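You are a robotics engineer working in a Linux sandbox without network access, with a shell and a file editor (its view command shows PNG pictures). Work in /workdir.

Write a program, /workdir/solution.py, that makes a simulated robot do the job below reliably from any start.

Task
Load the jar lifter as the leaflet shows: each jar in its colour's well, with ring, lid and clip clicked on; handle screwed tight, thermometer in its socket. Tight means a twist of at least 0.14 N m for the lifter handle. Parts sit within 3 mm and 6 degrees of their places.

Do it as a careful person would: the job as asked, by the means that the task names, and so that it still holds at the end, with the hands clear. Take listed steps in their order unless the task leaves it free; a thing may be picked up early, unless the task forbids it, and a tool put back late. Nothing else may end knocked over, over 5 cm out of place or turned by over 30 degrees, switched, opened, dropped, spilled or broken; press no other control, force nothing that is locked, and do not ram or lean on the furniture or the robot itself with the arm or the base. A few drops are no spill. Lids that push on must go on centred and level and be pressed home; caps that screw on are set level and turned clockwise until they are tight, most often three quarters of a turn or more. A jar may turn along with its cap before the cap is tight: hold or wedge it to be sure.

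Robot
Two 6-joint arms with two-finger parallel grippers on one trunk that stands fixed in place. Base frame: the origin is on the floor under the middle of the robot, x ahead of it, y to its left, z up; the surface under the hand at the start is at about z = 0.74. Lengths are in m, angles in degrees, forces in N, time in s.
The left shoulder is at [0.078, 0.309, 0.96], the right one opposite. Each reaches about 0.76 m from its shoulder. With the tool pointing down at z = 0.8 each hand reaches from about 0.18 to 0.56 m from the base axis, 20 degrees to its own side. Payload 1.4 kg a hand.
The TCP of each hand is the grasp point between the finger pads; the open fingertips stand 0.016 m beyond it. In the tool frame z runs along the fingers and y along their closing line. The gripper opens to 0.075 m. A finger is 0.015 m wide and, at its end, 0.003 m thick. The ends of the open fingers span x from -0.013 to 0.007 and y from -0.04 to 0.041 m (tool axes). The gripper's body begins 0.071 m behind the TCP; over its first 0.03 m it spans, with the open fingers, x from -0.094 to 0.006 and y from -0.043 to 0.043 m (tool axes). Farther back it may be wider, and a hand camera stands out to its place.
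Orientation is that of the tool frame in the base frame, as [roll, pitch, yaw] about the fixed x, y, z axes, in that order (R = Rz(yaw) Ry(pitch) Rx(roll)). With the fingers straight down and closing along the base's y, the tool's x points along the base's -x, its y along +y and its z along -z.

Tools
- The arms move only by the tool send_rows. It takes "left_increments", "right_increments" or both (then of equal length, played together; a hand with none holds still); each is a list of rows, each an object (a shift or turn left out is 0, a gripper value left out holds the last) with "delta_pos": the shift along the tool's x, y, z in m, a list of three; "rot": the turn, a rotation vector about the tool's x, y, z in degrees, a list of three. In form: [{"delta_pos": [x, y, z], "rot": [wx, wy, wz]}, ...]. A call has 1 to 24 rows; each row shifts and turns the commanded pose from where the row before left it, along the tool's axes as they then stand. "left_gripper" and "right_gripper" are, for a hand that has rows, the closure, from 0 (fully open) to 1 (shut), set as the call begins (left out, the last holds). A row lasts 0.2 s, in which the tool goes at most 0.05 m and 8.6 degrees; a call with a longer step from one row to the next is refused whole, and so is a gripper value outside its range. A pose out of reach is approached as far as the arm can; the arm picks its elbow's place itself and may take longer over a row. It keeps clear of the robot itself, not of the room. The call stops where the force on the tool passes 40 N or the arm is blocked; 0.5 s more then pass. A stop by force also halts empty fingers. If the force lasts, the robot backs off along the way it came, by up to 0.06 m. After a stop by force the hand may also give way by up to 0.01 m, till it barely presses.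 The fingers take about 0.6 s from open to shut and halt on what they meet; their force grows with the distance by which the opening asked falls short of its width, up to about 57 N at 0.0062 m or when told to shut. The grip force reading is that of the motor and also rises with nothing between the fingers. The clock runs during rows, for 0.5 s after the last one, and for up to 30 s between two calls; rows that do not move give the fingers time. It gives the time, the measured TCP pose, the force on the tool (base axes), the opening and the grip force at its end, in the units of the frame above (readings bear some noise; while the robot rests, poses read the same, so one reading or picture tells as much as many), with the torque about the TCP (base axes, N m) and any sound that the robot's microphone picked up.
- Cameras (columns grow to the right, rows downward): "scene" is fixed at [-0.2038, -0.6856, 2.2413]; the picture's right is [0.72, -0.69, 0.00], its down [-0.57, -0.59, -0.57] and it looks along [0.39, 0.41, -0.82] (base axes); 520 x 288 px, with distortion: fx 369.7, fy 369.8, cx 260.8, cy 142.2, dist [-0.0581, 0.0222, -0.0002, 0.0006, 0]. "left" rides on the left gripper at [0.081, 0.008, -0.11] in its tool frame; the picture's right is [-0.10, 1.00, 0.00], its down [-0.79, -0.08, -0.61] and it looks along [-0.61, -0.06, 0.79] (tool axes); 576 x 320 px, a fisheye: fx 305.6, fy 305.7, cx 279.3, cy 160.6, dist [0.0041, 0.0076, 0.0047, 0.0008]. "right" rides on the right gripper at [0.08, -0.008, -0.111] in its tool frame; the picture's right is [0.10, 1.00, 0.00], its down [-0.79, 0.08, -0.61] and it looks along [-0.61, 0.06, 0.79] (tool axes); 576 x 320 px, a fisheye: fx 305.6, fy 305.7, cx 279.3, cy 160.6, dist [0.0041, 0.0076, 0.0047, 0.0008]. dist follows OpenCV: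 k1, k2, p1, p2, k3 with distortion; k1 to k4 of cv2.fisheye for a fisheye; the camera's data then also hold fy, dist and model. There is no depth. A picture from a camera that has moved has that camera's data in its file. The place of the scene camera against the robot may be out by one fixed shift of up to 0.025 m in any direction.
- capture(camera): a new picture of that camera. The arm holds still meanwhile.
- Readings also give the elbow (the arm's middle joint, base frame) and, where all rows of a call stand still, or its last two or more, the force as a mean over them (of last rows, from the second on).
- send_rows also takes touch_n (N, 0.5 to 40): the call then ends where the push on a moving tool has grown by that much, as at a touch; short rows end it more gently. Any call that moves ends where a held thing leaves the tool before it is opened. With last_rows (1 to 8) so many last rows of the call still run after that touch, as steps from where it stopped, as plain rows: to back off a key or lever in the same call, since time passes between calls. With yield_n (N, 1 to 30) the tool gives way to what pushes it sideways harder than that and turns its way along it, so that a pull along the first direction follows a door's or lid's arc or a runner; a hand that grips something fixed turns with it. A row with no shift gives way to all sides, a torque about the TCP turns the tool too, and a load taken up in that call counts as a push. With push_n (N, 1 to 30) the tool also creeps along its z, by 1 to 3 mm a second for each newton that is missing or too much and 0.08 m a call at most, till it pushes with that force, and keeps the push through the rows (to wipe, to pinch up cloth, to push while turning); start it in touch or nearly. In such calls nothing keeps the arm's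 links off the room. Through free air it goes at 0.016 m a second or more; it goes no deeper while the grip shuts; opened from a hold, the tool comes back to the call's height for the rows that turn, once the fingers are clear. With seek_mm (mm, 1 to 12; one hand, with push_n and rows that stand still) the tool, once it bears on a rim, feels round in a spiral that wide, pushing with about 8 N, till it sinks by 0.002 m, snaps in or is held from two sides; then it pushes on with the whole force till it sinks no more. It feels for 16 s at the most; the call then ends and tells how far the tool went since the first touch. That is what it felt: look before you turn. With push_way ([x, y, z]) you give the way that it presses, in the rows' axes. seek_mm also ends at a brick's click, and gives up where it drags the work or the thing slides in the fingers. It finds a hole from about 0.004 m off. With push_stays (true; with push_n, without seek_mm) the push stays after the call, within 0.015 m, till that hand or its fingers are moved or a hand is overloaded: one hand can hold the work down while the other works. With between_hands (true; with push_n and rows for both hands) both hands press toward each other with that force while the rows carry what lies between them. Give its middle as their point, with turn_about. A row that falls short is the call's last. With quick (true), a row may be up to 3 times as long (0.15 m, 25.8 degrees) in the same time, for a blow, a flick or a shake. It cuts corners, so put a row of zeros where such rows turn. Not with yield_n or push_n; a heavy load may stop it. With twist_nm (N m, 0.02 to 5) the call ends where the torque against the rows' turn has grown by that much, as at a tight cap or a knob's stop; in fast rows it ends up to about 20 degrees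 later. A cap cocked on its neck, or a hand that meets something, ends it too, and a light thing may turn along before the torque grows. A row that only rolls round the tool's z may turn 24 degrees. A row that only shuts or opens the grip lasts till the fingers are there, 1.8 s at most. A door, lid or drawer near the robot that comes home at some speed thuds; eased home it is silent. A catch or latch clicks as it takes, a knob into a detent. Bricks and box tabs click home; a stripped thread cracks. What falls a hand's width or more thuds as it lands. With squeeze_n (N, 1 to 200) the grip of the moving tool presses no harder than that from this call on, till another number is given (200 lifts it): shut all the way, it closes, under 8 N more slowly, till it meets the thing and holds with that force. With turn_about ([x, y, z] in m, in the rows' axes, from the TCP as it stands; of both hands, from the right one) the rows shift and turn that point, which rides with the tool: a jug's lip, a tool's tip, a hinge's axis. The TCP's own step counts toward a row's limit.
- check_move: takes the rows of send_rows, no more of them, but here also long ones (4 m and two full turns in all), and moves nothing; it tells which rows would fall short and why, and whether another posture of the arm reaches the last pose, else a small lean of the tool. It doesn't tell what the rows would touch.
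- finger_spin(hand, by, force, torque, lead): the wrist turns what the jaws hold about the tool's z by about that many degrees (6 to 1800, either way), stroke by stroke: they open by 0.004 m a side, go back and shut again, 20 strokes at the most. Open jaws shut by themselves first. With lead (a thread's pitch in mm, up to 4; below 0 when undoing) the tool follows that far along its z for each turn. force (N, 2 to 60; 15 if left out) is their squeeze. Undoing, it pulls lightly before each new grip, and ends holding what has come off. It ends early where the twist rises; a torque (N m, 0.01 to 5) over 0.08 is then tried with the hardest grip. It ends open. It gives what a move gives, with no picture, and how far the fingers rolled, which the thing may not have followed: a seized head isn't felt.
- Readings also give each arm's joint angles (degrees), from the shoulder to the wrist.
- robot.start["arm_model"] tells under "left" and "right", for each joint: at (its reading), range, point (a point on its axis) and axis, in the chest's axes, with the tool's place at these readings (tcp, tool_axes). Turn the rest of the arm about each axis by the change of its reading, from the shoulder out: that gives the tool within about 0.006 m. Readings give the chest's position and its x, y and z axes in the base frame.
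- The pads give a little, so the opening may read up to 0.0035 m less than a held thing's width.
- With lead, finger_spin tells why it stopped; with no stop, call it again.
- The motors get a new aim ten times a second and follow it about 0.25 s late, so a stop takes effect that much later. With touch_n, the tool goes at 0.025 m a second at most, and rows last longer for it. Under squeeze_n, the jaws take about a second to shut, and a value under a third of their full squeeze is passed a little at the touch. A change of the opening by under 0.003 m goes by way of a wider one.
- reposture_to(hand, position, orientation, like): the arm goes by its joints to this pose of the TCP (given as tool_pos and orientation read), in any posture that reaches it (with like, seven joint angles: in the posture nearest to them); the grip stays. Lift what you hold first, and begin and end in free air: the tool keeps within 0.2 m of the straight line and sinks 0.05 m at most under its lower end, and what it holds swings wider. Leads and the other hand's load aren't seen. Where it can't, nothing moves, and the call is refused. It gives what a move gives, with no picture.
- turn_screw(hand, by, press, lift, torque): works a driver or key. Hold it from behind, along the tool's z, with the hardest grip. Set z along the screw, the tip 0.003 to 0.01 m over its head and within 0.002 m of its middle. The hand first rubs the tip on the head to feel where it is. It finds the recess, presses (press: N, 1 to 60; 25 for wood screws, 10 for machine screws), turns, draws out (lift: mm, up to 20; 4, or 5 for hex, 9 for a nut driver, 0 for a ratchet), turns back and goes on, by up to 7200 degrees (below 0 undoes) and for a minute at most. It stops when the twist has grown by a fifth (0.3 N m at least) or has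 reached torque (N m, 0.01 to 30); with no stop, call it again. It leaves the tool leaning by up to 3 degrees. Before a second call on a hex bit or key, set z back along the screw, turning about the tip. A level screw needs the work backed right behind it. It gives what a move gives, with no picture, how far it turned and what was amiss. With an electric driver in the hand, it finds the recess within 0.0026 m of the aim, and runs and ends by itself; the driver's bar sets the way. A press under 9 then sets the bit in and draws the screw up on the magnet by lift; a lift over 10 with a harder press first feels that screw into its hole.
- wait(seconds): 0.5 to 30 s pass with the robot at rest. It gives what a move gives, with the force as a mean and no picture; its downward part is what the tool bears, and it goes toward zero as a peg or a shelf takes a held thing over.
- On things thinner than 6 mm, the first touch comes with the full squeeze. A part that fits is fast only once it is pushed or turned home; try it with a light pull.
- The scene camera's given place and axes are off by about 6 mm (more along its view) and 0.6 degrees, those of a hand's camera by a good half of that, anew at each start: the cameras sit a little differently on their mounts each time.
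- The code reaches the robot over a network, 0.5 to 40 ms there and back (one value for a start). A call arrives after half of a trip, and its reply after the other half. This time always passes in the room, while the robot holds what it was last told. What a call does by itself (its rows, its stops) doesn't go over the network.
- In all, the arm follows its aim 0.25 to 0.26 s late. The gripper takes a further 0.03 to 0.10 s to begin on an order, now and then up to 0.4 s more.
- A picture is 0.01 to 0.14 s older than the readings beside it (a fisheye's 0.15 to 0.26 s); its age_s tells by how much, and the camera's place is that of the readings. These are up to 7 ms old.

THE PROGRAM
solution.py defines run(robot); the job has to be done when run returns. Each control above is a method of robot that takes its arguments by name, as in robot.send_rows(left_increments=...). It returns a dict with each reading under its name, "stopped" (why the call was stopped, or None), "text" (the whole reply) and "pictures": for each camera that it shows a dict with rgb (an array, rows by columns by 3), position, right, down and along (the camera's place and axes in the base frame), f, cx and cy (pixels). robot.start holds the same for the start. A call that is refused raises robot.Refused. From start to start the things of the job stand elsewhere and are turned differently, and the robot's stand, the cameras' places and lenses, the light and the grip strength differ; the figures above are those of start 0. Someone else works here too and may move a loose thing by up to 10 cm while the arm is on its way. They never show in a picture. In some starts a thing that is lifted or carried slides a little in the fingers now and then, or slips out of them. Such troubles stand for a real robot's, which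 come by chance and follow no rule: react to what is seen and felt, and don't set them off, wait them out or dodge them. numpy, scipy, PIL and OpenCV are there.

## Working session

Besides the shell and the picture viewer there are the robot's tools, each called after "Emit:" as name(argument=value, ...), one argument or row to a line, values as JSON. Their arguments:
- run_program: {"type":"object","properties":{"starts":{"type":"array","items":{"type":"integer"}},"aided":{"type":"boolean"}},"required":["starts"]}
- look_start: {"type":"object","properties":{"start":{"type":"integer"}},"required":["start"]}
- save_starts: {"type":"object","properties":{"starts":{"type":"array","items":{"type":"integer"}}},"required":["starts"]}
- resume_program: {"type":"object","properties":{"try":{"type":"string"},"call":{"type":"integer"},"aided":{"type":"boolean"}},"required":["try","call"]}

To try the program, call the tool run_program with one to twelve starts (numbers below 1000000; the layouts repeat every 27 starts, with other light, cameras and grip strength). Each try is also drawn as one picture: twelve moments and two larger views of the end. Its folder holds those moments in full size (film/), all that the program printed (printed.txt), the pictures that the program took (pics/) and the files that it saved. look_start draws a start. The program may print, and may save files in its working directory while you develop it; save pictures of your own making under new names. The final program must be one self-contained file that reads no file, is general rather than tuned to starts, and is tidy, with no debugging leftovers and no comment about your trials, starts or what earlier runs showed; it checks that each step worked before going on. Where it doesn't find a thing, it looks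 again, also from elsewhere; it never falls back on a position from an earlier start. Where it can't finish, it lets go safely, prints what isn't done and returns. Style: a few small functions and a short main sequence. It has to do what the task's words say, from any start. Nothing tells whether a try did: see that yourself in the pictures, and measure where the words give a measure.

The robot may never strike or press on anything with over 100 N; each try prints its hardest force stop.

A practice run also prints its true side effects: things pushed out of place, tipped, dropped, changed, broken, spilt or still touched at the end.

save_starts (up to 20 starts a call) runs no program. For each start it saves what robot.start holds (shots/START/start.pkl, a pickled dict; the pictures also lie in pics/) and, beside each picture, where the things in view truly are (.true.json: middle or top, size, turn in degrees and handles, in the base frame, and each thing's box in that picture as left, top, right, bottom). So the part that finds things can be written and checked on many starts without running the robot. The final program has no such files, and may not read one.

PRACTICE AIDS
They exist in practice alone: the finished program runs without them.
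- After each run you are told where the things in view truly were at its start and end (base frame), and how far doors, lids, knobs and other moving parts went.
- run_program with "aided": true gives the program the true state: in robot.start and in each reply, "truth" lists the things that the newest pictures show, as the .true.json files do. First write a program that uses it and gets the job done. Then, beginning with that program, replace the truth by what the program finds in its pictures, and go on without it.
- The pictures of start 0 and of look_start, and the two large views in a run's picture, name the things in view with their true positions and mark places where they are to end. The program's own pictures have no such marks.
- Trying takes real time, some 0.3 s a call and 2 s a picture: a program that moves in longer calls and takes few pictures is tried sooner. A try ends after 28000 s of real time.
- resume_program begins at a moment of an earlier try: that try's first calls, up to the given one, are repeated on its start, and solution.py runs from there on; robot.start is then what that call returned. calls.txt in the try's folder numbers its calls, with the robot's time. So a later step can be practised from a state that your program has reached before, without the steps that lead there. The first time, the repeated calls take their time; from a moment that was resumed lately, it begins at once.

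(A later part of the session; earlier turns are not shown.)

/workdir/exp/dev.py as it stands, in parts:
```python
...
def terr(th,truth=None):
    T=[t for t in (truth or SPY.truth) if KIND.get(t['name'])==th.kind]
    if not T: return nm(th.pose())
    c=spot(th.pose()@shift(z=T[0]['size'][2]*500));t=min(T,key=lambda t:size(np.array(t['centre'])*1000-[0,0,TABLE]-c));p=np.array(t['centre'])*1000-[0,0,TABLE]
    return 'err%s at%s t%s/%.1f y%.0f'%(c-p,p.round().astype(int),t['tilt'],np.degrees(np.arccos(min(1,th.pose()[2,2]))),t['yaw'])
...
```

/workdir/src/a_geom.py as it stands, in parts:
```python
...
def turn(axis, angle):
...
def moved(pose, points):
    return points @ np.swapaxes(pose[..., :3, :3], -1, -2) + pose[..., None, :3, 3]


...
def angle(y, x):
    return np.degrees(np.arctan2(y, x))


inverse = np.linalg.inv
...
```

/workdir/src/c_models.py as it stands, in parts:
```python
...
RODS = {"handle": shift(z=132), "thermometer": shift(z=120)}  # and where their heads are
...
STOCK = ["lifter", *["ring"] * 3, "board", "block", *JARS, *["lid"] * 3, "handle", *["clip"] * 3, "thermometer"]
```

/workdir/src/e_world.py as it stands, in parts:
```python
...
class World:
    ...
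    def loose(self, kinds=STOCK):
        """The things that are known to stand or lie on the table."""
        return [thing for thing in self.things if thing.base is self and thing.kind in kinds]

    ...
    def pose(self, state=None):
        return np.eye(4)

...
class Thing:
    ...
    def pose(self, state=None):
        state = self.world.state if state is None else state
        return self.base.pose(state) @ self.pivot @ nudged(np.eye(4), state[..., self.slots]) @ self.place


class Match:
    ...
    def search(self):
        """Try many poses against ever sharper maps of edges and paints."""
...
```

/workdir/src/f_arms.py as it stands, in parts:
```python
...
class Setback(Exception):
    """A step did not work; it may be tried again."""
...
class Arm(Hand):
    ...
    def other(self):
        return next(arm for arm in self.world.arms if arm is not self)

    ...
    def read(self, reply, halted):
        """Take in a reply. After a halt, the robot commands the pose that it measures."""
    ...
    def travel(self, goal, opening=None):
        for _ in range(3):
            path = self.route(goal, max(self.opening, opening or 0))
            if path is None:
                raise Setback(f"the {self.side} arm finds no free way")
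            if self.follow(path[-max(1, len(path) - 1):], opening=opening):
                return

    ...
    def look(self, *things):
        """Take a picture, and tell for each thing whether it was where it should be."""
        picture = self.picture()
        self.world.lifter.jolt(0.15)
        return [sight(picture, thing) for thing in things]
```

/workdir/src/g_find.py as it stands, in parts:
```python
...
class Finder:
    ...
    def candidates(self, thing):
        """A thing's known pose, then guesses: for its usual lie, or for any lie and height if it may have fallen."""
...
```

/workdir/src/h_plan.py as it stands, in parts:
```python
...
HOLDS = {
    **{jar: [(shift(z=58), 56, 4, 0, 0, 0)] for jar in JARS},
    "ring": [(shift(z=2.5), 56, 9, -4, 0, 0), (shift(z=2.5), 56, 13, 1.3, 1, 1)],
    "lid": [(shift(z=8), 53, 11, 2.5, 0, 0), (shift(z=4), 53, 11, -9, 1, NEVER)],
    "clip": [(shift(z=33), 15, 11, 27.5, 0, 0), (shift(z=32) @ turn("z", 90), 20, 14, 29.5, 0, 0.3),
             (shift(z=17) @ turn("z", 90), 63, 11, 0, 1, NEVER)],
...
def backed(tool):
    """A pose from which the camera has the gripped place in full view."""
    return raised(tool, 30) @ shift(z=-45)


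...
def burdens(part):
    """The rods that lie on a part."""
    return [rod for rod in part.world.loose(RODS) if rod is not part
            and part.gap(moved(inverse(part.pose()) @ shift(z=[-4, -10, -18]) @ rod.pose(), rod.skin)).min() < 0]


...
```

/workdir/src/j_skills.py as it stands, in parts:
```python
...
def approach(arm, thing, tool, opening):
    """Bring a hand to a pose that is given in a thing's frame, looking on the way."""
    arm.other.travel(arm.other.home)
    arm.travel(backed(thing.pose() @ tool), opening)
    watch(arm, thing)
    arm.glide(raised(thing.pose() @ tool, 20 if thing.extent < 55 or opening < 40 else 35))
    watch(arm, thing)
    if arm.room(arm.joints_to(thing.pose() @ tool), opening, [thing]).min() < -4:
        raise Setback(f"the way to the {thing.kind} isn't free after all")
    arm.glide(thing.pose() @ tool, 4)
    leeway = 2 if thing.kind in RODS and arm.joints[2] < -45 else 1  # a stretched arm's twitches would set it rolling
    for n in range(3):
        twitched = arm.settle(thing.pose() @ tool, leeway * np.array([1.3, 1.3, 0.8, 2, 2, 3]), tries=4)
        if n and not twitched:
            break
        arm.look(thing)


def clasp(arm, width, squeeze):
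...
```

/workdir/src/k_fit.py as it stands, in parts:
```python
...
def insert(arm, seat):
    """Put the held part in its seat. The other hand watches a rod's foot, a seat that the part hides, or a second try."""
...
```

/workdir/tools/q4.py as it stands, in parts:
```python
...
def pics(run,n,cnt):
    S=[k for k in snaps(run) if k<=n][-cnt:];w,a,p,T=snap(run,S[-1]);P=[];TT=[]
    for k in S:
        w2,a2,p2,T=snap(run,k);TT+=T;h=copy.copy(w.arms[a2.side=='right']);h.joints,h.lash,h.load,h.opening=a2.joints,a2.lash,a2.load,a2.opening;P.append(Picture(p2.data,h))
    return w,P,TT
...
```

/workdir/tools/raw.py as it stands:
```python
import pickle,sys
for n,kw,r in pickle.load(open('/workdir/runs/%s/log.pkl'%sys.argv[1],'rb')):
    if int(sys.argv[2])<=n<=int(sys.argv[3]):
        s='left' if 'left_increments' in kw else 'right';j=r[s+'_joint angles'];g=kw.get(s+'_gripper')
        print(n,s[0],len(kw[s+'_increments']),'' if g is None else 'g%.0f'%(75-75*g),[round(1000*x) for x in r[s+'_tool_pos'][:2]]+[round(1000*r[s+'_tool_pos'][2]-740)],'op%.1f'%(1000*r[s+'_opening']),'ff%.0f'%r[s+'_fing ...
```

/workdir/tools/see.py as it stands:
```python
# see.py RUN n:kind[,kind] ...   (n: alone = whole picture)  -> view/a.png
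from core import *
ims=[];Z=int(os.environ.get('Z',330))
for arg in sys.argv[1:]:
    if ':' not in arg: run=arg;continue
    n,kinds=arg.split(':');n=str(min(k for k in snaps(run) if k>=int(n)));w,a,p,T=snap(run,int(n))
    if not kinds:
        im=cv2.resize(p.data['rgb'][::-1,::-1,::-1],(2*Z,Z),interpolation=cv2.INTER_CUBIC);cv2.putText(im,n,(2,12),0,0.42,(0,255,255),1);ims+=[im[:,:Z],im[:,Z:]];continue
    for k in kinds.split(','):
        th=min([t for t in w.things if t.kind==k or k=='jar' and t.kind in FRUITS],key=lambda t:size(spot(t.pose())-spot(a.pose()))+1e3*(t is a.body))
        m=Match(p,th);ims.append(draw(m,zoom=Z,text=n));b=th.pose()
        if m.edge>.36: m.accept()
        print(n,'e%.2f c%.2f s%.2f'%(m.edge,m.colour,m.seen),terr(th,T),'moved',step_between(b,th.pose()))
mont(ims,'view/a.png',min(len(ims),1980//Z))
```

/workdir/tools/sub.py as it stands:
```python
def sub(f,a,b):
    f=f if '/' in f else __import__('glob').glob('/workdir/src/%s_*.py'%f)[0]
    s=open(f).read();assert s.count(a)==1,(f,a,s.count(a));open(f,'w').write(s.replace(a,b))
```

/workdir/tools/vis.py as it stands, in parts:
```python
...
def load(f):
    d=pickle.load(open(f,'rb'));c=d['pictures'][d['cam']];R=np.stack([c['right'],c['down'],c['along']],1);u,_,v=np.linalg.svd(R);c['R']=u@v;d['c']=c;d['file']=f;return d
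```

View /workdir/runs/035_start177/film.png

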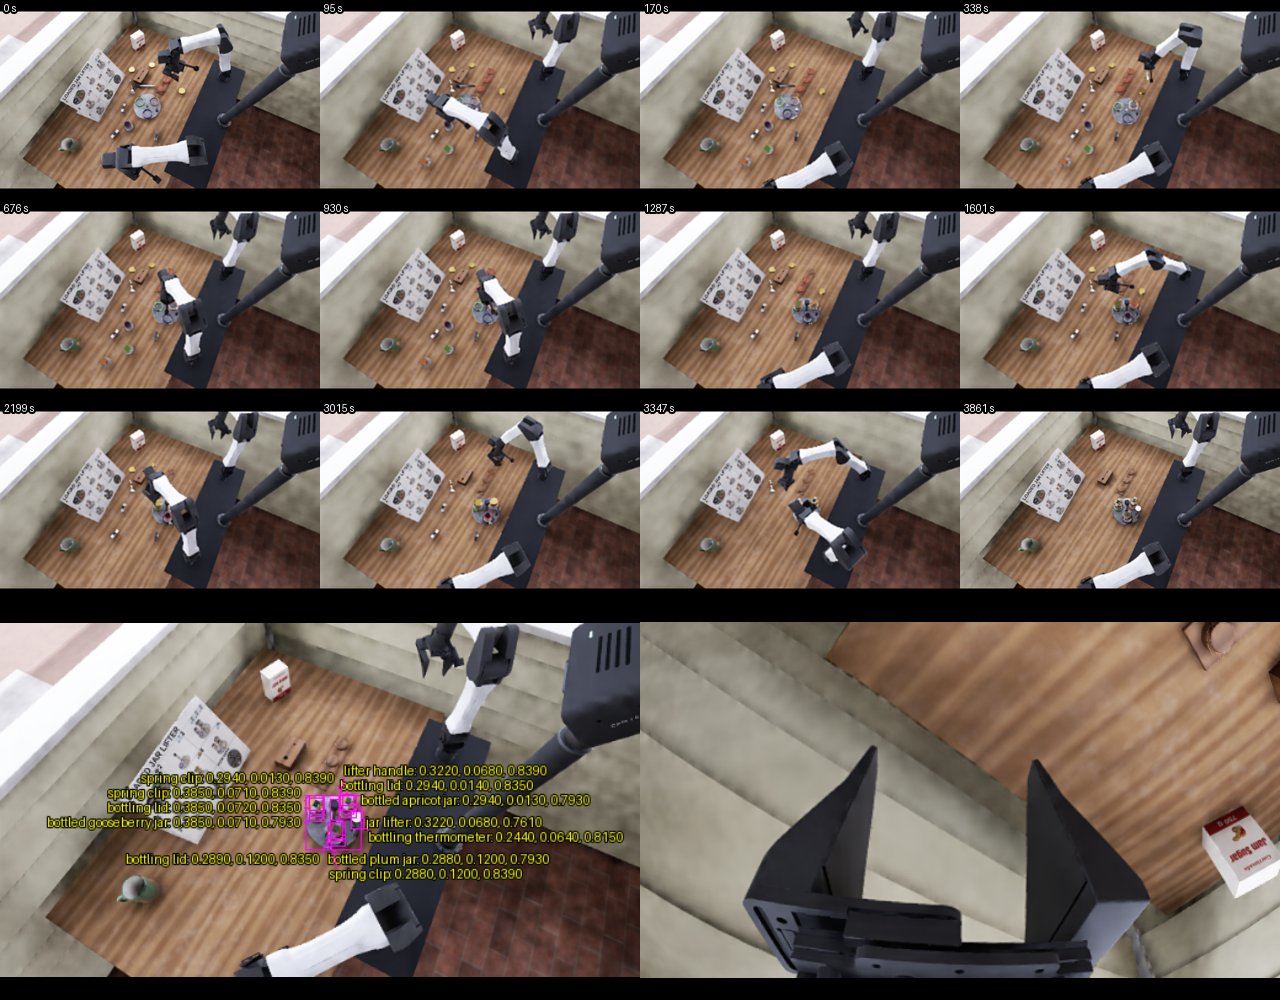

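```bash
cd /workdir; python3 tools/raw.py 035_start177 1039 1050 | cut -c1-130; python3 tools/raw.py 035_start177 1084 1094| cut -c1-130;  python3 tools/raw.py 035_start177 1124 1132| cut -c1-130; awk -F'[][]' '$2>=1038 && $2<=1240' runs/035_start177/log.txt | grep -E "SHOVE|AT |block|> pick" | cut -c1-150 | head -30; echo; python3 tools/raw.py 035_start160 1138 1156| cut -c1-130; awk -F'[][]' '$2>=1136 && $2<=1162' runs/035_start160/log.txt | cut -c1-150
```

```text
1039 l 3  [218, 501, 263] op62.7 ff0 F [1, 0, 0] T [2, -2, -1] [-53.3, 6.1, 93.0, 81.0, 88.8, 4.1] 
1040 r 24 g66 [628, -98, 256] op66.5 ff0 F [-6, -2, -3] T [-1, -1, -2] [17.1, 45.9, 47.2, 39.7, 78.2, -9.5] 
1041 r 12 g66 [688, -143, 98] op66.5 ff0 F [-4, -1, 0] T [-4, -2, -1] [11.2, 62.7, 52.6, 17.6, 75.8, -11.7] 
1043 r 24  [713, -128, 62] op66.5 ff0 F [-3, -1, 1] T [3, -3, 3] [12.1, 76.3, 34.2, 21.4, 76.1, -11.4] 
1044 r 21  [713, -126, 37] op66.5 ff0 F [-9, -2, 2] T [4, 1, 4] [12.3, 81.8, 27.7, 24.1, 76.5, -11.2] 
1046 r 8  [712, -125, 23] op66.5 ff0 F [-1, 1, 1] T [2, 1, 6] [11.7, 82.8, 29.4, 20.9, 74.2, -8.4] 
1047 l 3  [218, 500, 263] op62.7 ff0 F [0, 0, -1] T [0, 2, -2] [-53.3, 6.1, 93.1, 81.0, 88.6, 4.1] 
1048 l 7 g74 [219, 500, 263] op73.8 ff0 F [0, 1, 0] T [-4, -2, -1] [-53.2, 6.1, 93.1, 80.9, 88.7, 4.2] 
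1049 l 11  [228, 509, 295] op73.8 ff0 F [-1, -1, -1] T [1, 1, -3] [-52.8, 7.0, 84.1, 85.6, 88.6, 4.4] 
1050 l 4  [221, 502, 268] op73.8 ff0 F [1, 1, 1] T [0, 0, -1] [-53.2, 5.1, 92.5, 80.5, 88.7, 4.6] 
1084 l 3  [221, 501, 266] op0.0 ff40 F [0, 1, 0] T [-2, 4, 0] [-52.9, 5.6, 92.7, 80.6, 88.8, 4.6] 
1085 r 22 g0 [690, -96, 88] op0.0 ff38 F [-3, 0, 0] T [-1, 3, -3] [18.4, 61.8, 60.5, 5.9, 82.2, -41.1] 
1087 r 24  [725, -82, 54] op0.0 ff38 F [-4, -2, 1] T [0, 1, 0] [18.7, 78.9, 34.5, 14.2, 82.3, -41.3] 
1088 r 4  [725, -82, 53] op0.0 ff38 F [-4, -1, 1] T [4, -3, -4] [18.7, 79.2, 34.2, 14.2, 82.3, -41.3] 
1090 r 24  [732, -87, 35] op0.0 ff0 F [0, 0, -1] T [-2, -4, 1] [18.1, 84.3, 28.1, 15.1, 82.0, -42.5] 
1091 l 11  [228, 510, 296] op0.0 ff40 F [-1, -1, -1] T [3, 2, -3] [-52.7, 7.8, 83.0, 86.6, 88.9, 4.7] 
1092 l 4  [220, 503, 264] op0.0 ff40 F [1, 1, 1] T [-3, -2, 3] [-53.2, 6.3, 92.3, 80.9, 89.1, 4.5] 
1093 r 12  [729, -90, 68] op0.0 ff0 F [-6, -2, 0] T [-3, -2, -2] [17.9, 80.8, 26.6, 21.6, 81.7, -42.6] 
1094 r 24  [724, -137, 74] op0.0 ff0 F [6, 2, -1] T [0, 2, -2] [14.5, 73.4, 38.8, 18.9, 82.8, -42.0] 
1124 l 3  [220, 503, 264] op0.0 ff40 F [0, 0, 0] T [2, 2, -1] [-53.2, 6.0, 92.9, 80.4, 88.8, 4.5] 
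1125 r 23 g0 [704, -155, 92] op0.0 ff0 F [-3, -1, 0] T [1, 3, -2] [13.1, 60.7, 61.7, 7.2, 79.7, -52.3] 
1127 r 23  [740, -143, 53] op0.0 ff0 F [-4, -1, 1] T [1, -2, -5] [13.4, 77.9, 36.6, 14.8, 79.6, -52.3] 
1129 r 24  [750, -146, 44] op0.0 ff0 F [-4, -2, 2] T [3, -1, -1] [12.8, 83.9, 27.0, 17.7, 78.9, -52.7] 
1130 r 7  [752, -149, 32] op0.0 ff0 F [2, 1, 0] T [1, -3, -2] [12.6, 84.2, 29.6, 14.1, 79.0, -54.3] 
1131 l 11  [227, 510, 298] op0.0 ff40 F [-1, -1, -1] T [-2, -1, 0] [-52.9, 7.0, 83.2, 86.3, 88.9, 5.3] 
1132 l 4  [220, 503, 269] op0.0 ff39 F [1, 1, 1] T [2, -3, 3] [-53.2, 5.1, 92.4, 80.7, 89.0, 4.8] 
[1038] > pick lid2 <R w53 lean45 c4.6> 0
[1042]  see R block T m0.86 c0.59 s0.47 z1.5 [0.2 -0.0 -0.0 0.0 0.0] err[-10.6 2.0 -0.0] at[624 -101 19] t0/0.0 y-89
[1045] JOLT m0.00 R block T m0.62 c0.01 s0.51 z1.5 [8.6 1.2 0.0 0.0 -0.0] err[-2.0 3.3 -0.0] at[624 -101 19] t0/0.0 y-89
[1083] find block T 0.75 err[-11.6 2.5 -0.0] at[624 -101 19] t0/0.0 y-89
[1083] SHOVE L r680 c3185 [-33.1 39.0] tilt57
[1083] SHOVE R r680 c675 [-21.3 -50.4] tilt48
[1086]  see R block T m0.77 c0.39 s0.52 z0.6 [-0.2 0.0 -0.0 0.0 0.0] err[-10.6 2.6 -0.0] at[623 -101 19] t0/0.0 y-89
[1089] JOLT m0.30 R block T m0.67 c0.08 s0.48 z0.7 [4.5 1.4 0.0 0.0 0.0] err[-6.0 3.9 -0.0] at[623 -101 19] t0/0.0 y-89
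[1123] find block T 0.75 err[-11.0 3.8 -0.0] at[623 -101 19] t0/0.0 y-89
[1123] SHOVE L r684 c3292 [-49.0 24.1] tilt64
[1123] SHOVE R r684 c679 [-48.3 16.0] tilt47
[1126]  see R block T m0.67 c0.02 s0.92 z1.5 [-0.3 -0.2 -0.0 0.0 0.0] err[-11.2 3.7 -0.0] at[623 -101 19] t0/0.0 y-89
[1128] JOLT m0.27 R block T m0.67 c0.01 s0.70 z0.7 [4.5 -1.1 -0.0 0.0 0.0] err[-6.6 2.5 -0.0] at[623 -101 19] t0/0.0 y-89
[1163] find block T 0.75 err[-10.5 2.3 -0.0] at[623 -101 19] t0/0.0 y-89
[1163] > rake block
[1163] SHOVE L r588 c569 [-21.6 -27.4] tilt53
[1163] SHOVE R r588 c559 [-32.7 -12.4] tilt27
[1166]  see R block T m0.73 c0.19 s0.61 z0.8 [0.4 0.2 -0.0 -0.0 0.0] err[-10.0 2.4 -0.0] at[623 -101 19] t0/0.0 y-89
[1168]  see R block T m0.74 c0.36 s0.85 z1.8 [0.2 -0.1 -0.0 -0.0 -0.0] err[-10.0 2.2 -0.0] at[623 -101 19] t0/0.0 y-89
[1174]  see R block T m0.84 c0.55 s0.68 z1.5 [0.1 0.1 -0.0 0.0 -0.0] err[-10.0 2.3 -0.0] at[623 -101 19] t0/0.0 y-89
[1179]  see R block T m0.76 c0.39 s0.77 z1.1 [0.0 0.1 -0.0 -0.0 -0.0] err[-9.9 2.4 -0.0] at[623 -101 19] t0/0.0 y-89
[1184]  see R block T m0.80 c0.46 s0.63 z1.4 [0.1 -0.1 -0.0 -0.0 -0.0] err[-9.8 2.3 -0.0] at[623 -101 19] t0/0.0 y-89
[1184] AT [0.9 -1.3 -0.7 1.6 0.6 1.3] q [15 69 -41 -58 2 -101] cant26 droop [-1.5 0.5 -11.6 -0.2 0.4 0.5]
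[1226] find block T 0.78 err[-40.1 -4.7 -0.0] at[623 -101 19] t0/0.0 y-89
[1226] > pick lid2 <R w53 lean45 c4.5> 0
[1229]  see R block T m0.76 c0.33 s0.33 z0.6 [0.2 -0.2 -0.0 -0.0 -0.0] err[-10.9 2.1 -0.0] at[594 -108 19] t0/0.0 y-89
[1232] JOLT m0.34 R block T m0.72 c0.24 s0.43 z1.7 [11.1 1.7 0.0 0.0 -0.0] err[0.0 3.8 -0.0] at[594 -108 19] t0/0.0 y-89

1139 r 7 g0 [763, -305, 60] op12.9 ff58 F [-1, 0, 1] T [2, 3, -2] [0.4, 75.9, 42.1, 3.3, 91.5, -6.6] 
1140 r 12  [760, -306, 90] op12.9 ff58 F [0, 0, -2] T [2, -6, -2] [0.2, 73.4, 39.0, 10.4, 91.1, -6.9] 
1142 l 3  [212, 506, 261] op25.8 ff0 F [-1, -1, -1] T [-2, -1, 1] [-52.7, 4.7, 94.6, 79.0, 92.0, 2.7] 
1143 r 24  [757, -306, 169] op12.5 ff58 F [-10, 0, -1] T [0, -1, -1] [0.2, 69.2, 29.7, 23.7, 91.2, -6.9] 
1144 r 24  [724, -304, 79] op12.9 ff58 F [7, 0, -2] T [3, 4, -3] [0.4, 73.6, 33.6, 27.8, 91.1, -6.3] 
1145 l 3  [213, 505, 262] op25.8 ff0 F [1, 1, 1] T [0, -5, 2] [-52.4, 4.6, 94.5, 79.2, 92.0, 2.6] 
1146 l 7 g37 [213, 504, 262] op36.9 ff0 F [0, 1, 0] T [1, -4, -2] [-52.4, 4.6, 94.5, 79.3, 92.0, 2.6] 
1147 l 11  [217, 505, 295] op36.9 ff0 F [-1, -1, -1] T [2, 1, -2] [-51.9, 5.7, 85.5, 86.4, 91.9, 2.8] 
1148 l 4  [213, 504, 266] op36.9 ff0 F [1, 1, 1] T [-4, 0, -3] [-52.4, 3.9, 94.2, 79.4, 91.9, 2.7] 
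1149 r 10  [727, -304, 80] op12.9 ff58 F [6, 0, -1] T [1, 0, -6] [0.4, 73.5, 34.1, 26.5, 91.1, -6.3] 
1150 r 23  [724, -305, 126] op12.5 ff59 F [-7, 0, -1] T [-5, -4, -3] [0.2, 70.5, 29.8, 33.3, 91.0, -6.7] 
1151 l 3  [213, 505, 262] op36.9 ff0 F [0, -1, 0] T [0, 1, 0] [-52.6, 4.5, 94.6, 79.0, 92.0, 2.8] 
1152 r 24  [708, -304, 155] op12.5 ff58 F [6, 0, 0] T [2, 4, 2] [0.7, 62.9, 37.7, 33.7, 92.7, -5.5] 
1153 r 24  [650, -321, 138] op12.5 ff58 F [4, 0, -1] T [-2, 3, -1] [-0.6, 51.2, 60.0, 30.5, 93.3, -6.3] 
1154 r 20  [312, -361, 76] op12.5 ff58 F [-1, -1, 0] T [2, 5, 1] [-5.0, 22.1, 119.9, 42.1, 101.3, -8.9] 
1156 r 15  [312, -364, 41] op12.5 ff58 F [0, 0, 0] T [3, 1, 2] [-5.5, 28.2, 121.2, 35.7, 101.6, -8.8] 
[1136] JOLT m0.62 R thermometer T m0.75 c0.46 s0.70 z1.6 [2.6 -1.3 -1.3 -0.6 0.1] err[-8.8 -3.0 -0.2] at[770 -250 12] t82/82.6 y3
[1136]  see R block T m0.70 c0.00 s0.33 z3.7 [0.5 -0.2 -0.0 -0.0 -0.0] err[-15.4 -1.5 -0.0] at[675 -200 19] t0/0.0 y-90
[1138]  see R thermometer T m0.65 c0.48 s0.77 z1.9 [0.9 0.2 -0.3 -0.1 -0.0] err[-9.4 -1.2 -0.6] at[770 -250 12] t82/82.6 y3
[1138] AT [-0.5 -0.4 -0.4 -0.0 0.0 -0.1] q [0 76 -47 -87 -1 6] cant7 droop [0.0 1.6 -1.7 -0.9 -0.2 0.8]
[1141]  see R thermometer T m0.65 c0.88 s0.81 z1.3 [-0.9 -0.7 0.2 -0.4 0.5] err[-9.4 -0.2 3.0] at[764 -253 39] t83/82.5 y4
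[1141]  see R block T m0.71 c0.00 s0.32 z4.3 [0.3 -0.1 0.0 -0.0 -0.0] err[-15.2 -1.5 -0.0] at[675 -200 19] t0/0.0 y-90
[1141] > put_down R 
[1144]  !! stopped in row 12 (right hand): the arm was blocked; the commanded pose is now the measure []
[1144] SETBACK put_down the right arm stopped in row 12 (right hand): the arm was blocked; the commanded pose is now the measured one
[1150] > put_down R 
[1155]  see R thermometer T m0.71 c0.74 s0.81 z1.3 [-0.9 -0.4 -0.8 0.1 -0.3] err[-16.6 0.4 -1.3] at[295 -309 49] t82/81.9 y-20
[1157] > release R [270 -249 3] .. R
[1161]  see R lifter T m0.81 c0.74 s0.26 z1.3 [-0.1 0.2 0.0 -0.0 0.0] err[-16.9 -1.1 0.0] at[348 3 21] t0/0.0 y87
[1161]  see R thermometer T m0.71 c0.53 s1.00 z0.7 [0.7 -0.2 0.0 -0.0 0.0] err[-16.5 -2.1 -0.2] at[295 -309 12] t82/82.0 y-27
```

```bash
cd /workdir; f(){ awk -F'[][]' -v a=$2 -v b=$3 '$2>=a && $2<=b' runs/035_start$1/log.txt | grep -E "$4" | cut -c1-${5:-135}; echo; }; f 167 778 802 "ring0|AIM|RUB|HOME|INSPECT"; f 176 585 611 "ring1|AIM|RUB|HOME|INSPECT"; f 178 557 583 "ring0|AT|CLASP|thermo"
```

```text
[787] AIM [0.3 1.7 14.9 -1.0 1.8 -178.9] calls 11
[790] HOME T [0.3 0.2 4.8 0.7 -1.1 174.4] Fz [5.0 4.6] 
[794]  see R ring0 T m0.67 c0.82 s0.44 z3.0 [-0.1 1.8 3.4 -9.5 0.6] err[0.5 0.6 -1.6] at[312 87 91] t10/9.5 y-18
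[796]  see R ring0 T m0.94 c1.00 s0.58 z1.2 [0.2 -0.4 1.1 -0.1 -0.9] err[0.6 0.2 -0.5] at[312 87 91] t10/9.6 y-18
[796] > inspect R [ring/plum] ring0
[796] > observe R [312.5 85.3 95.0] (lifter plum jar ring0)
[800]  see R ring0 T m0.89 c0.87 s0.28 z1.7 [0.2 2.0 1.3 -4.9 -0.5] err[0.7 0.5 -3.7] at[312 87 91] t10/4.9 y-18
[802]  see R ring0 T m0.87 c0.74 s0.82 z2.2 [0.0 -1.0 3.0 -4.4 0.3] err[0.8 -0.4 -0.8] at[312 87 91] t10/9.3 y-18
[802] INSPECT F [0.2 0.9 4.3 -9.3 -0.2 0.1]

[587]  see R ring1 T m0.93 c0.83 s0.69 z0.1 [-0.0 -0.0 0.0 -0.0 0.0] err[-11.8 2.6 -0.0] at[430 25 100] t1/1.0 y-73
[592]  see R ring1 T m0.93 c0.84 s0.65 z0.1 [0.0 -0.0 -0.0 -0.0 0.0] err[-12.2 3.7 0.9] at[430 25 100] t1/1.0 y-73
[593] AIM [0.5 0.8 15.4 -0.0 1.0 106.9] calls 9
[596] RUB 1 [0.8 -2.0 6.3 0.3 0.8 107.6]
[598] HOME T [1.3 -1.8 4.4 -0.2 0.1 107.8] Fz [6.8 5.8] 
[602]  see R ring1 T m0.68 c0.64 s0.74 z3.3 [1.6 -0.5 4.7 -2.7 9.3] err[-11.4 3.6 -0.3] at[430 24 91] t11/9.7 y-72
[604]  see R ring1 T m0.83 c0.72 s0.71 z1.9 [-0.1 0.1 -0.1 -0.1 0.0] err[-11.5 3.7 -0.3] at[430 24 91] t11/9.7 y-72
[604] > inspect R [ring/goos] ring1
[604] > observe R [416.5 27.9 95.1] (lifter gooseberry jar ring1)
[608]  see R ring1 T m0.90 c0.77 s0.81 z3.0 [0.9 0.1 4.7 -2.6 9.9] err[-12.3 4.1 -0.3] at[430 24 91] t11/10.2 y-72
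[611]  see R ring1 T m0.95 c0.96 s0.87 z0.7 [-0.1 -0.1 0.2 0.1 0.3] err[-12.4 3.9 -0.1] at[430 24 91] t11/10.5 y-72
[611] INSPECT F [0.9 0.1 4.8 -2.5 10.2 0.1]

[557] SEATED [apricot jar/lift] [0.0 0.0 0.0 -0.0 -0.0 0.0]
[557] > pick ring0 <R w56 lean10 c0.3> 2
[563]  see R ring0 T m0.79 c0.78 s0.90 z0.2 [-0.0 0.0 -0.0 0.0 -0.0] err[-13.3 -4.5 0.0] at[519 -262 22] t0/0.0 y-81
[563]  see R thermometer T m0.61 c0.75 s0.88 z1.0 [0.5 0.1 0.3 0.2 -0.0] err[-6.3 -8.7 -10.7] at[528 -324 25] t95/84.7 y-4
[565]  see R ring0 T m0.83 c0.73 s0.90 z0.8 [0.0 -0.0 -0.0 0.0 -0.0] err[-13.3 -4.5 -0.0] at[519 -262 22] t0/0.0 y-81
[565] JOLT m0.49 R thermometer T m0.74 c0.80 s0.81 z3.1 [-12.6 5.2 22.1 10.5 -1.9] err[-12.7 -4.4 -0.3] at[528 -324 25] t95/95.4 y-4
[571]  see R ring0 F m0.36 c0.12 s0.79 z0.8 [0.0 0.0 0.0 0.0 0.0] err[-35.3 18.5 -13.0] at[541 -285 35] t90/0.0 y-169
[576]  see R ring0 F m0.41 c0.17 s0.81 z2.3 [0.0 0.0 0.0 0.0 0.0] err[-35.3 18.5 -13.0] at[541 -285 35] t90/0.0 y-169
[581]  see R ring0 F m0.41 c0.10 s0.81 z1.0 [0.0 0.0 0.0 0.0 0.0] err[-35.3 18.5 -13.0] at[541 -285 35] t90/0.0 y-169
[581] AT [-0.2 1.1 -0.5 0.1 0.7 -0.1] q [5 50 -9 -53 1 1] cant0 droop [0.1 -0.8 -0.5 0.0 -0.2 -0.1]
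[582] CLASP 56 51.50
```

```bash
cd /workdir; python3 - <<'E'
import glob,re,collections
C=collections.Counter()
for f in sorted(glob.glob('runs/03[2-5]_start*/log.txt')):
    L=open(f).read().split('\n');cur=None;seq=[]
    for i,l in enumerate(L):
        m=re.search(r'> (pick|rake|haul) (\w+)',l)
        if m: cur=m.groups();seq=[]
        m=re.search(r'(?:see|JOLT m\S+) [LR] (\w+)(?: jar)? (T|F|None) ',l)
        if m and cur and m[1]==cur[1]: seq.append(m[2][0])
        if ' AT [' in l:
            s=''.join(seq);C[(cur[0],s[-1:] )]+=1
            if 'F' in s[2:]: print(f[5:17],cur,s,L[i+1][:60])
            seq=[]
print(C)
E
python3 tools/raw.py 035_start178 564 571 | cut -c1-120; Z=300 python3 tools/see.py 035_start178 565: 571: 
```

```text
033_start133 ('pick', 'thermometer') TTTFF [1108] CLASP 13 0.00
034_start133 ('haul', 'lifter') TNF [78] CLASP 18 0.00
034_start133 ('pick', 'thermometer') TTTFF [269] CLASP 13 0.00
035_start178 ('pick', 'ring0') TTFFF [582] CLASP 56 51.50
Counter({('pick', 'T'): 649, ('haul', 'T'): 53, ('rake', 'T'): 15, ('pick', 'F'): 3, ('rake', ''): 2, ('haul', 'F'): 1, ('rake', 'N'): 1})
564 r 9  [517, -259, 58] op69.3 ff0 F [0, 0, 1] T [2, 2, -1] [5.1, 46.9, 80.0, 39.4, 89.5, -1.6] 
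566 r 8  [522, -262, 46] op69.3 ff0 F [0, 0, 4] T [-10, 0, 2] [4.8, 48.0, 80.9, 36.3, 90.0, -1.5] 
567 r 3  [521, -261, 46] op69.3 ff0 F [0, 0, 5] T [-14, -7, 1] [4.9, 48.0, 80.9, 36.5, 89.9, -1.0] 
568 r 3  [521, -262, 44] op69.3 ff0 F [-3, 0, 6] T [-22, -9, 0] [5.0, 48.5, 80.3, 37.0, 90.6, -0.4] 
569 r 3  [519, -262, 44] op69.3 ff0 F [-2, 0, 7] T [-22, -10, 0] [5.0, 48.8, 80.0, 37.7, 90.4, -1.5] 
570 r 3  [510, -262, 27] op69.3 ff0 F [-1, -1, 4] T [8, -1, -3] [5.0, 51.0, 80.0, 38.1, 90.3, -0.8] 
```

View /workdir/view/a.png

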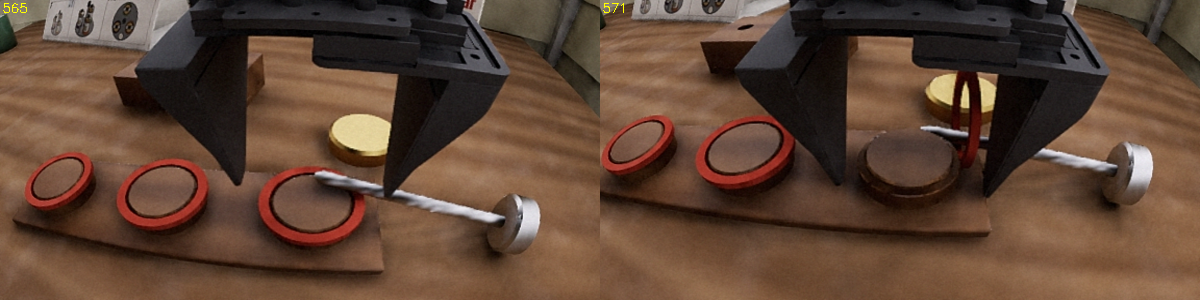

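```bash
cd /workdir; cat src/g_find.py; grep -n "STOCK\|^RODS\|^LIES\|^TURNS" -A1 src/c_models.py | cut -c1-170; python3 - <<'E'
import glob,re,pickle,numpy as np
R=[]
for f in sorted(glob.glob('runs/03[35]_start*/log.txt')):
    log={n:(kw,r) for n,kw,r in pickle.load(open(f[:-3]+'pkl','rb'))}
    for l in open(f):
        m=re.search(r'\[(\d+)\] > (pick|rake|haul) (\w+)',l)
        if m: n0=int(m[1]);cur=m.groups()
        m=re.search(r'\[(\d+)\] AT .* q \[\S+ \S+ (\S+)',l)
        if m:
            n1=int(m[1]);caps=[n for n in range(n0+1,n1+1) if n not in log]
            if len(caps)<3: continue
            g=caps[1]+1
            s='left' if 'left_increments' in log[g][0] else 'right'
            while len(log[g][0][s+'_increments'])==24 and g+1 in log: g+=1
            e=max(n for n in log if n<=caps[2])
            e2=max(n for n in log if n<=n1)
            R.append((1000*(log[g][1][s+'_tool_pos'][2]-log[e2][1][s+'_tool_pos'][2]),int(m[2]),f[5:17],cur))
R.sort(reverse=True)
print(len(R));[print('%.1f'%r[0],*r[1:]) for r in R[:12]]
E
```

```text
# -------------------------------------------------------------------------------- finding things

CELL = 4
TABLE_SPAN = np.array([(140, -720), (920, 720)])


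class Finder:
    """Finds things on a part of the table, from the paints that some pictures show at each height."""

    def __init__(self, world, pictures, span=TABLE_SPAN):
        self.world, self.pictures, self.rays = world, pictures, {}
        self.x, self.y = np.meshgrid(*(np.arange(*ends, CELL) for ends in np.transpose(span)), indexing="ij")
        self.nearness = [np.float32(500 / size(self.cells(25) - spot(p.camera))) ** 4 for p in pictures]

    def cells(self, height):
        return np.dstack([self.x, self.y, np.full(self.x.shape, height)])

    def unexplained(self, picture, sought):
        share = picture.free.astype(np.float32)
        for thing in self.world.things:
            for solid in thing.solids if thing.kind in STOCK and not thing.rides_on(sought) else ():
                share *= 1 - picture.cover(thing.pose(), [solid]) * picture.paint(solid.paint)
        return share

    def layer(self, paint, level):
        """How well each cell at a height shows a paint, mostly as the nearest cameras see it."""
        if level not in self.rays:
            self.rays[level] = [lookup(np.arange(p.free.size, dtype=np.int32).reshape(p.free.shape),
                                       p.pixels(self.cells(level * CELL))) for p in self.pictures]
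        weights = [near * share.take(rays) for near, share, rays in zip(self.nearness, self.shares, self.rays[level])]
        fits = (weight * p.paint(paint).take(rays) for weight, p, rays in zip(weights, self.pictures, self.rays[level]))
        layer = sum(fits, np.float32(0 * self.x)) / (sum(weights) + 0.1)
        if paint == "steel":  # wide grey areas are paper
            layer *= 1 - cv2.dilate(np.uint8(blurred(self.layer("grey", level), 6) > 0.62), np.ones((9, 9)))
        return layer

    def guesses(self, thing, lie, heights):
        """Poses where a thing's paints show on it and not beside it, the likeliest first."""
        yaws = np.arange(0, TURNS.get(thing.kind, 1) if abs(lie[2, 2]) > 0.99 else 360, 5 if thing.extent > 70 else 12)
        rests = (shift(z=heights)[:, None] @ turn("z", yaws) @ lie).reshape(-1, 4, 4)
        self.shares, layer = [self.unexplained(p, thing) for p in self.pictures], functools.cache(self.layer)
        rng, scores = np.random.default_rng(0), np.zeros((len(rests), *self.x.shape), np.float32)
        tops = {solid: solid.skin[solid.gap(solid.skin + lie[2, :3]) > 0.3] for solid in thing.solids}
        painted = [(solid, top) for solid, top in tops.items() if solid.paint in PAINTS and len(top)]
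        for solid, top in painted:
            around = rng.choice(top, 400) + rng.normal(0, [12, 12, 0], (400, 3)) @ lie[:3, :3]
            points = np.vstack([top[np.arange(24) * len(top) // 24], around[thing.gap(around) > 8][:24]])
            for score, cells in zip(scores, (moved(rests, points) / CELL).round().astype(int)):
                fits = [np.roll(layer(solid.paint, k), (-i, -j), (0, 1)) for i, j, k in cells]
                score += np.log(np.clip(sum(fits[:24]) / 24 - sum(fits[24:]) / 28, 0.02, 1)) / len(painted)
        while scores.max() > np.log(0.06):
            n, i, j = np.unravel_index(scores.argmax(), scores.shape)
            yield shift(self.x[i, j], self.y[i, j]) @ rests[n]
            alike = size(step_between(rests[n], rests) / [1, 1, 10, 1, 1, 30]) < 1
            scores[alike[:, None, None] & (np.hypot(self.x - self.x[i, j], self.y - self.y[i, j]) < 25)] = -9

    def candidates(self, thing):
        """A thing's known pose, then guesses: for its usual lie, or for any lie and height if it may have fallen."""
        if thing in self.world.things:
            yield thing.pose()
        if thing.fallen:
            for lie, heights in itertools.product(LIES[thing.kind], ([0], [12, 24])):
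                yield from itertools.islice(self.guesses(thing, lie, heights), 9 // len(LIES[thing.kind]) + 1)
        else:
            yield from itertools.islice(self.guesses(thing, LIES[thing.kind][0], [20, 0] if thing.kind == "ring" else [0]), 19)

    def check(self, thing):
        """Match a thing in the pictures that show it best, and tell how well it fits."""
        skin, fits, weights = moved(thing.pose(), thing.skin), [0], [0.2 if thing.askew(thing.pose()) else 0.03]
        views = [(lookup(p.free, p.pixels(skin)).mean() ** 2 * 400 / size(skin - spot(p.camera)).mean(), p) for p in self.pictures]
        for worth, picture in sorted(views, key=lambda view: -view[0])[:3]:
            self.world.fade(picture.hand.play, PLAY, 0)
            match = Match(picture, thing)
            fits, weights = fits + [match.merit], weights + [worth * match.seen**2]
            if match.merit > 0.42:
                match.accept()
            elif match.seen > 0.8:
                break
        skin = moved(thing.pose(), thing.skin)
        gaps = self.world.gaps(skin, [t for t in self.world.things if t.rides_on(thing) or t.kind not in STOCK], -5)
        return np.average(fits, weights=weights) * (np.mean(gaps < 2) < 0.5 and skin[:, 0].mean() > TABLE_SPAN[0, 0])

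    def find(self, thing, doubt=5, least=0.52):
        """Put a thing where it fits best; False, with nothing changed, if it fits nowhere."""
        world, best, most = self.world, None, least
        before = world.state, world.cov, dict(vars(thing))
        for n, pose in enumerate(self.candidates(thing)):
            merit = self.check(thing.lay(pose, doubt + thing.extent / 25))
            merit -= 0.2 * (thing.fallen and n > 0 and not 165 < middle(thing)[0] < 730)  # the table's edges mislead
            if merit > most:
                best, most = (world.state, world.cov, dict(vars(thing))), merit
            world.state, world.cov, thing.__dict__ = *before[:2], dict(before[2])
            if most > 0.58 + 0.15 / (1 + n) and not thing.fallen:
                break
        if best:
            world.state, world.cov, thing.__dict__ = best
            world.things += [thing] * (thing not in world.things)
        return bool(best)

19:RODS = {"handle": shift(z=132), "thermometer": shift(z=120)}  # and where their heads are
20-
--
28:LIES = {
29-    **{kind: [np.eye(4)] for kind in SHAPES},
--
38:TURNS = {"lifter": 360, "handle": 360, "thermometer": 360, "clip": 180, "block": 180, "board": 180}
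39:STOCK = ["lifter", *["ring"] * 3, "board", "block", *JARS, *["lid"] * 3, "handle", *["clip"] * 3, "thermometer"]
40-
484
10.2 -9 035_start178 ('557', 'pick', 'ring0')
6.7 -29 035_start173 ('884', 'pick', 'clip2')
5.6 -43 033_start156 ('877', 'pick', 'lid2')
5.2 -35 033_start154 ('515', 'pick', 'apricot')
5.0 -42 035_start178 ('456', 'pick', 'plum')
5.0 -48 033_start147 ('673', 'pick', 'lid1')
4.9 -51 035_start180 ('183', 'pick', 'handle')
4.9 -23 035_start180 ('508', 'pick', 'plum')
4.5 -11 035_start167 ('633', 'pick', 'plum')
4.3 -28 033_start152 ('699', 'pick', 'thermometer')
4.3 -31 033_start157 ('463', 'pick', 'gooseberry')
4.1 -24 035_start175 ('1318', 'pick', 'thermometer')
```

```bash
cd /workdir; grep -h -E "find (thermometer|handle) T" runs/03[0-5]_start*/log.txt /dev/null -H | python3 -c "
import sys,re
n=0
for l in sys.stdin:
    m=re.search(r' t(\d+)/([\d.]+)',l)
    if not m: continue
    n+=1
    if abs(int(m[1])-float(m[2]))>4 and int(m[1])>60: print(l[5:17],l.split(':',1)[1].strip()[:95])
print(n)" | tail -32; cat tools/q4.py; sed -n 21,37p src/c_models.py
```

```text
030_start101 [467] find thermometer T 0.62 err[-6.9 -5.6 -4.8] at[697 -258 12] t82/77.8 y139
030_start94/ [151] find thermometer T 0.58 err[-15.0 20.7 3.6] at[550 -260 12] t82/86.7 y-61
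030_start96/ [64] find thermometer T 0.67 err[-12.9 4.9 -8.0] at[651 7 12] t82/72.4 y-138
030_start96/ [126] find thermometer T 0.65 err[-11.9 5.8 -6.8] at[651 7 12] t82/74.9 y-138
030_start96/ [190] find thermometer T 0.63 err[-12.7 8.1 -12.7] at[651 7 12] t82/65.9 y-138
030_start96/ [947] find thermometer T 0.69 err[-12.8 2.7 -6.2] at[651 7 12] t82/77.0 y-138
030_start97/ [64] find thermometer T 0.63 err[-1.8 -8.4 -12.7] at[528 -324 25] t95/83.5 y-4
030_start97/ [166] find thermometer T 0.64 err[-1.5 -8.5 -12.8] at[528 -324 25] t95/83.7 y-4
030_start97/ [1429] find thermometer T 0.65 err[-9.4 -4.3 -3.0] at[244 -449 12] t82/76.7 y98
030_start97/ [1809] find thermometer T 0.67 err[-6.4 -5.3 -7.1] at[274 -359 12] t82/74.6 y37
030_start98/ [878] find thermometer T 0.73 err[0.2 -2.1 -4.9] at[295 -377 12] t82/77.3 y8
031_start107 [63] find thermometer T 0.54 err[-7.4 -3.2 -9.7] at[431 -221 34] t104/94.5 y94
031_start116 [220] find handle T 0.64 err[5.2 -3.7 -3.8] at[637 29 19] t93/88.9 y179
031_start116 [700] find handle T 0.63 err[6.4 -4.9 -4.3] at[637 29 19] t93/88.3 y179
032_start143 [128] find handle T 0.61 err[5.6 2.0 -4.4] at[637 29 19] t93/88.1 y179
033_start144 [1277] find thermometer T 0.58 err[-10.6 -1.1 -5.2] at[274 -2 17] t89/82.0 y-9
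035_start161 [128] find thermometer T 0.68 err[-2.3 0.9 2.5] at[431 -221 34] t104/108.1 y94
035_start178 [64] find thermometer T 0.62 err[-4.8 -9.3 -12.2] at[528 -324 25] t95/82.9 y-4
035_start178 [167] find thermometer T 0.64 err[-6.1 -8.9 -10.8] at[528 -324 25] t95/84.6 y-4
572
# q4.py RUN lastsnap kind : rerun the rough find on the last 10 pictures
import sys;sys.path.insert(0,'/workdir/tools')
from core import *
def pics(run,n,cnt):
    S=[k for k in snaps(run) if k<=n][-cnt:];w,a,p,T=snap(run,S[-1]);P=[];TT=[]
    for k in S:
        w2,a2,p2,T=snap(run,k);TT+=T;h=copy.copy(w.arms[a2.side=='right']);h.joints,h.lash,h.load,h.opening=a2.joints,a2.lash,a2.load,a2.opening;P.append(Picture(p2.data,h))
    return w,P,TT
if __name__=='__main__':
  for arg in sys.argv[1:]:
    run,n,kind=arg.split(':');w,P,TT=pics('031_start'+run,int(n),10)
    th=[t for t in w.stock if t.kind==kind and t.fallen][0]
    for F in (Finder(w,P,surroundings(th,200)),Finder(w,P)):
        R=[0];ck=F.check;F.check=lambda t:R.append(ck(t)) or R[-1];t0=time.time()
        print(arg,F.find(th,least=.42),'%.2f'%max(R),nm(th.pose()),terr(th,TT),'%.0fs'%(time.time()-t0))

def lies(middle, *ways):
    """Poses that have a thing's middle over the origin, one for each tilt and height."""
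    return [shift(z=height) @ turn("x", tilt) @ shift(z=-middle) for tilt, height in ways]


# How things come to lie, the usual way first; a rod's head counts as its middle.
LIES = {
    **{kind: [np.eye(4)] for kind in SHAPES},
    **{jar: lies(40, (0, 40), (90, 28)) for jar in JARS},
    "ring": lies(2, (0, 2), (28, 15), (70, 27)),
    "lid": lies(7.5, (0, 7.5), (28, 19), (62, 27), (90, 26.3), (152, 19), (180, 7.5)),
    "clip": lies(26, (0, 26), (90, 9), (122, 12.5), (180, 11.7)),
    "handle": lies(132, (85.8, 16.7)),
    "thermometer": lies(120, (82, 19.7)),
}
# After how many degrees each thing that isn't round looks the same again.
```

```bash
cd /workdir; python3 - <<'E'
exec(open('/workdir/tools/sub.py').read())
sub('g','''class Finder:
''','''def propped(rod):
    """If a rod seems to pass through other things, the pose at which it lies on top of them instead."""
    head, world = rod.pose() @ RODS[rod.kind], rod.world
    poses = head @ turn("z", angle(-head[2, 0], head[2, 1])) @ turn("x", np.arange(0, 32, 2)) @ inverse(RODS[rod.kind])
    gaps = world.gaps(moved(poses, rod.skin[rod.skin[:, 2] < 100]), [t for t in world.things if t is rod or t.kind not in STOCK], -99)
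    first = (gaps.min(1) > -1).argmax()
    return [poses[first]] if first > 1 else []


class Finder:
''')
sub('g','''    def find(self, thing, doubt=5, least=0.52):
        """Put a thing where it fits best; False, with nothing changed, if it fits nowhere."""
''','''    def choose(self, thing, poses, doubt, least):
        """Put a thing near the pose where it fits best, and tell how well; 0, with nothing changed, if it fits at none."""
''')
sub('g','enumerate(self.candidates(thing))','enumerate(poses)')
sub('g','''        return bool(best)
''','''        return most if best else 0

    def find(self, thing, doubt=5, least=0.52):
        merit = self.choose(thing, self.candidates(thing), doubt, least)
        if merit and thing.kind in RODS:
            self.choose(thing, propped(thing), doubt, merit - 0.03)
        return merit > 0
''')
sub('f','514**2','508**2')
sub('j','''    arm.other.travel(arm.other.home)
    arm.travel(backed(thing.pose() @ tool), opening)
''','''    known = set(burdens(thing))
    arm.other.travel(arm.other.home)
    arm.travel(backed(thing.pose() @ tool), opening)
''')
sub('j','''opening, [thing]).min() < -4:''','''opening, [thing]).min() < -4 or set(burdens(thing)) - known:''')
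sub('j','''            break
        arm.look(thing)
''','''            break
        if arm.look(thing) == [False]:
            thing.fallen = thing.kind in HOLDS
            raise Setback(f"the {thing.kind} has moved under the fingers")
''')
E
cat > tools/q5.py <<'E'
import sys;sys.path.insert(0,'/workdir/tools')
from q4 import *
for arg in sys.argv[1:]:
    run,n,kind=arg.split(':');w,P,TT=pics(run.replace('_','_start'),int(n),10)
    F=Finder(w,P)
    for t in w.stock:
        if t.base is w and t.kind!=kind and (t not in w.things): F.find(t)
    th=[t for t in w.stock if t.kind==kind][0];ch=F.choose
    def c2(t,p,d,l):
        r=ch(t,p,d,l);print(arg,'%.2f'%r,terr(t,TT),[o.kind for o in w.loose() if t in burdens(o)]) if p else 0;return r
    F.choose=c2;F.find(th)
E
(python3 tools/q5.py 035_178:64:thermometer 035_178:167:thermometer 030_97:64:thermometer 031_107:63:thermometer 035_176:64:handle > /tmp/a 2>&1 &  python3 tools/q5.py 031_116:220:handle 032_143:128:handle 035_161:64:thermometer 035_161:128:thermometer 035_176:64:thermometer 033_144:1277:thermometer >/tmp/b 2>&1; wait); cat /tmp/a /tmp/b | cut -c1-150
```

```text
035_178:64:thermometer 0.62 err[ -4.8 -10.2 -12.3] at[ 528 -324   25] t95/82.9 y-4 ['board']
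035_178:64:thermometer 0.61 err[ -5.0 -10.0 -11.9] at[ 528 -324   25] t95/83.3 y-4 ['board']
035_178:167:thermometer 0.64 err[ -5.8  -8.4 -10.9] at[ 528 -324   25] t95/84.5 y-4 ['board']
030_97:64:thermometer 0.62 err[ -3.8  -9.4 -12.5] at[ 528 -324   25] t95/82.5 y-4 ['board']
030_97:64:thermometer 0.63 err[ -3.8  -9.4 -12.6] at[ 528 -324   25] t95/82.6 y-4 ['board']
031_107:63:thermometer 0.68 err[-4.8  0.5 -0.6] at[ 431 -221   34] t104/104.3 y94 ['ring', 'board']
035_176:64:handle 0.63 err[-10.8   5.1  -0.3] at[669   8  18] t92/91.2 y-116 []
031_116:220:handle 0.64 err[ 5.4 -3.6 -3.6] at[637  29  19] t93/89.0 y179 ['lid']
031_116:220:handle 0.62 err[ 2.3 -4.2  0.1] at[637  29  19] t93/92.5 y179 ['lid']
032_143:128:handle 0.62 err[ 6.1  1.5 -4.2] at[637  29  19] t93/88.3 y179 ['lid']
032_143:128:handle 0.61 err[ 2.2  1.5 -0.3] at[637  29  19] t93/92.0 y179 ['lid']
035_161:64:thermometer 0.63 err[-6.0 -0.2 -2.8] at[ 431 -221   34] t104/101.9 y94 ['ring', 'board']
035_161:128:thermometer 0.67 err[-1.2  1.3  2.2] at[ 431 -221   34] t104/108.2 y94 ['ring', 'board']
035_176:64:thermometer 0.64 err[-8.0  4.3  0.3] at[ 537 -169   12] t82/82.7 y0 []
033_144:1277:thermometer 0.00 err[-18.3  34.4  57.0] at[274  -2  17] t89/1.6 y-9 ['lifter']
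```

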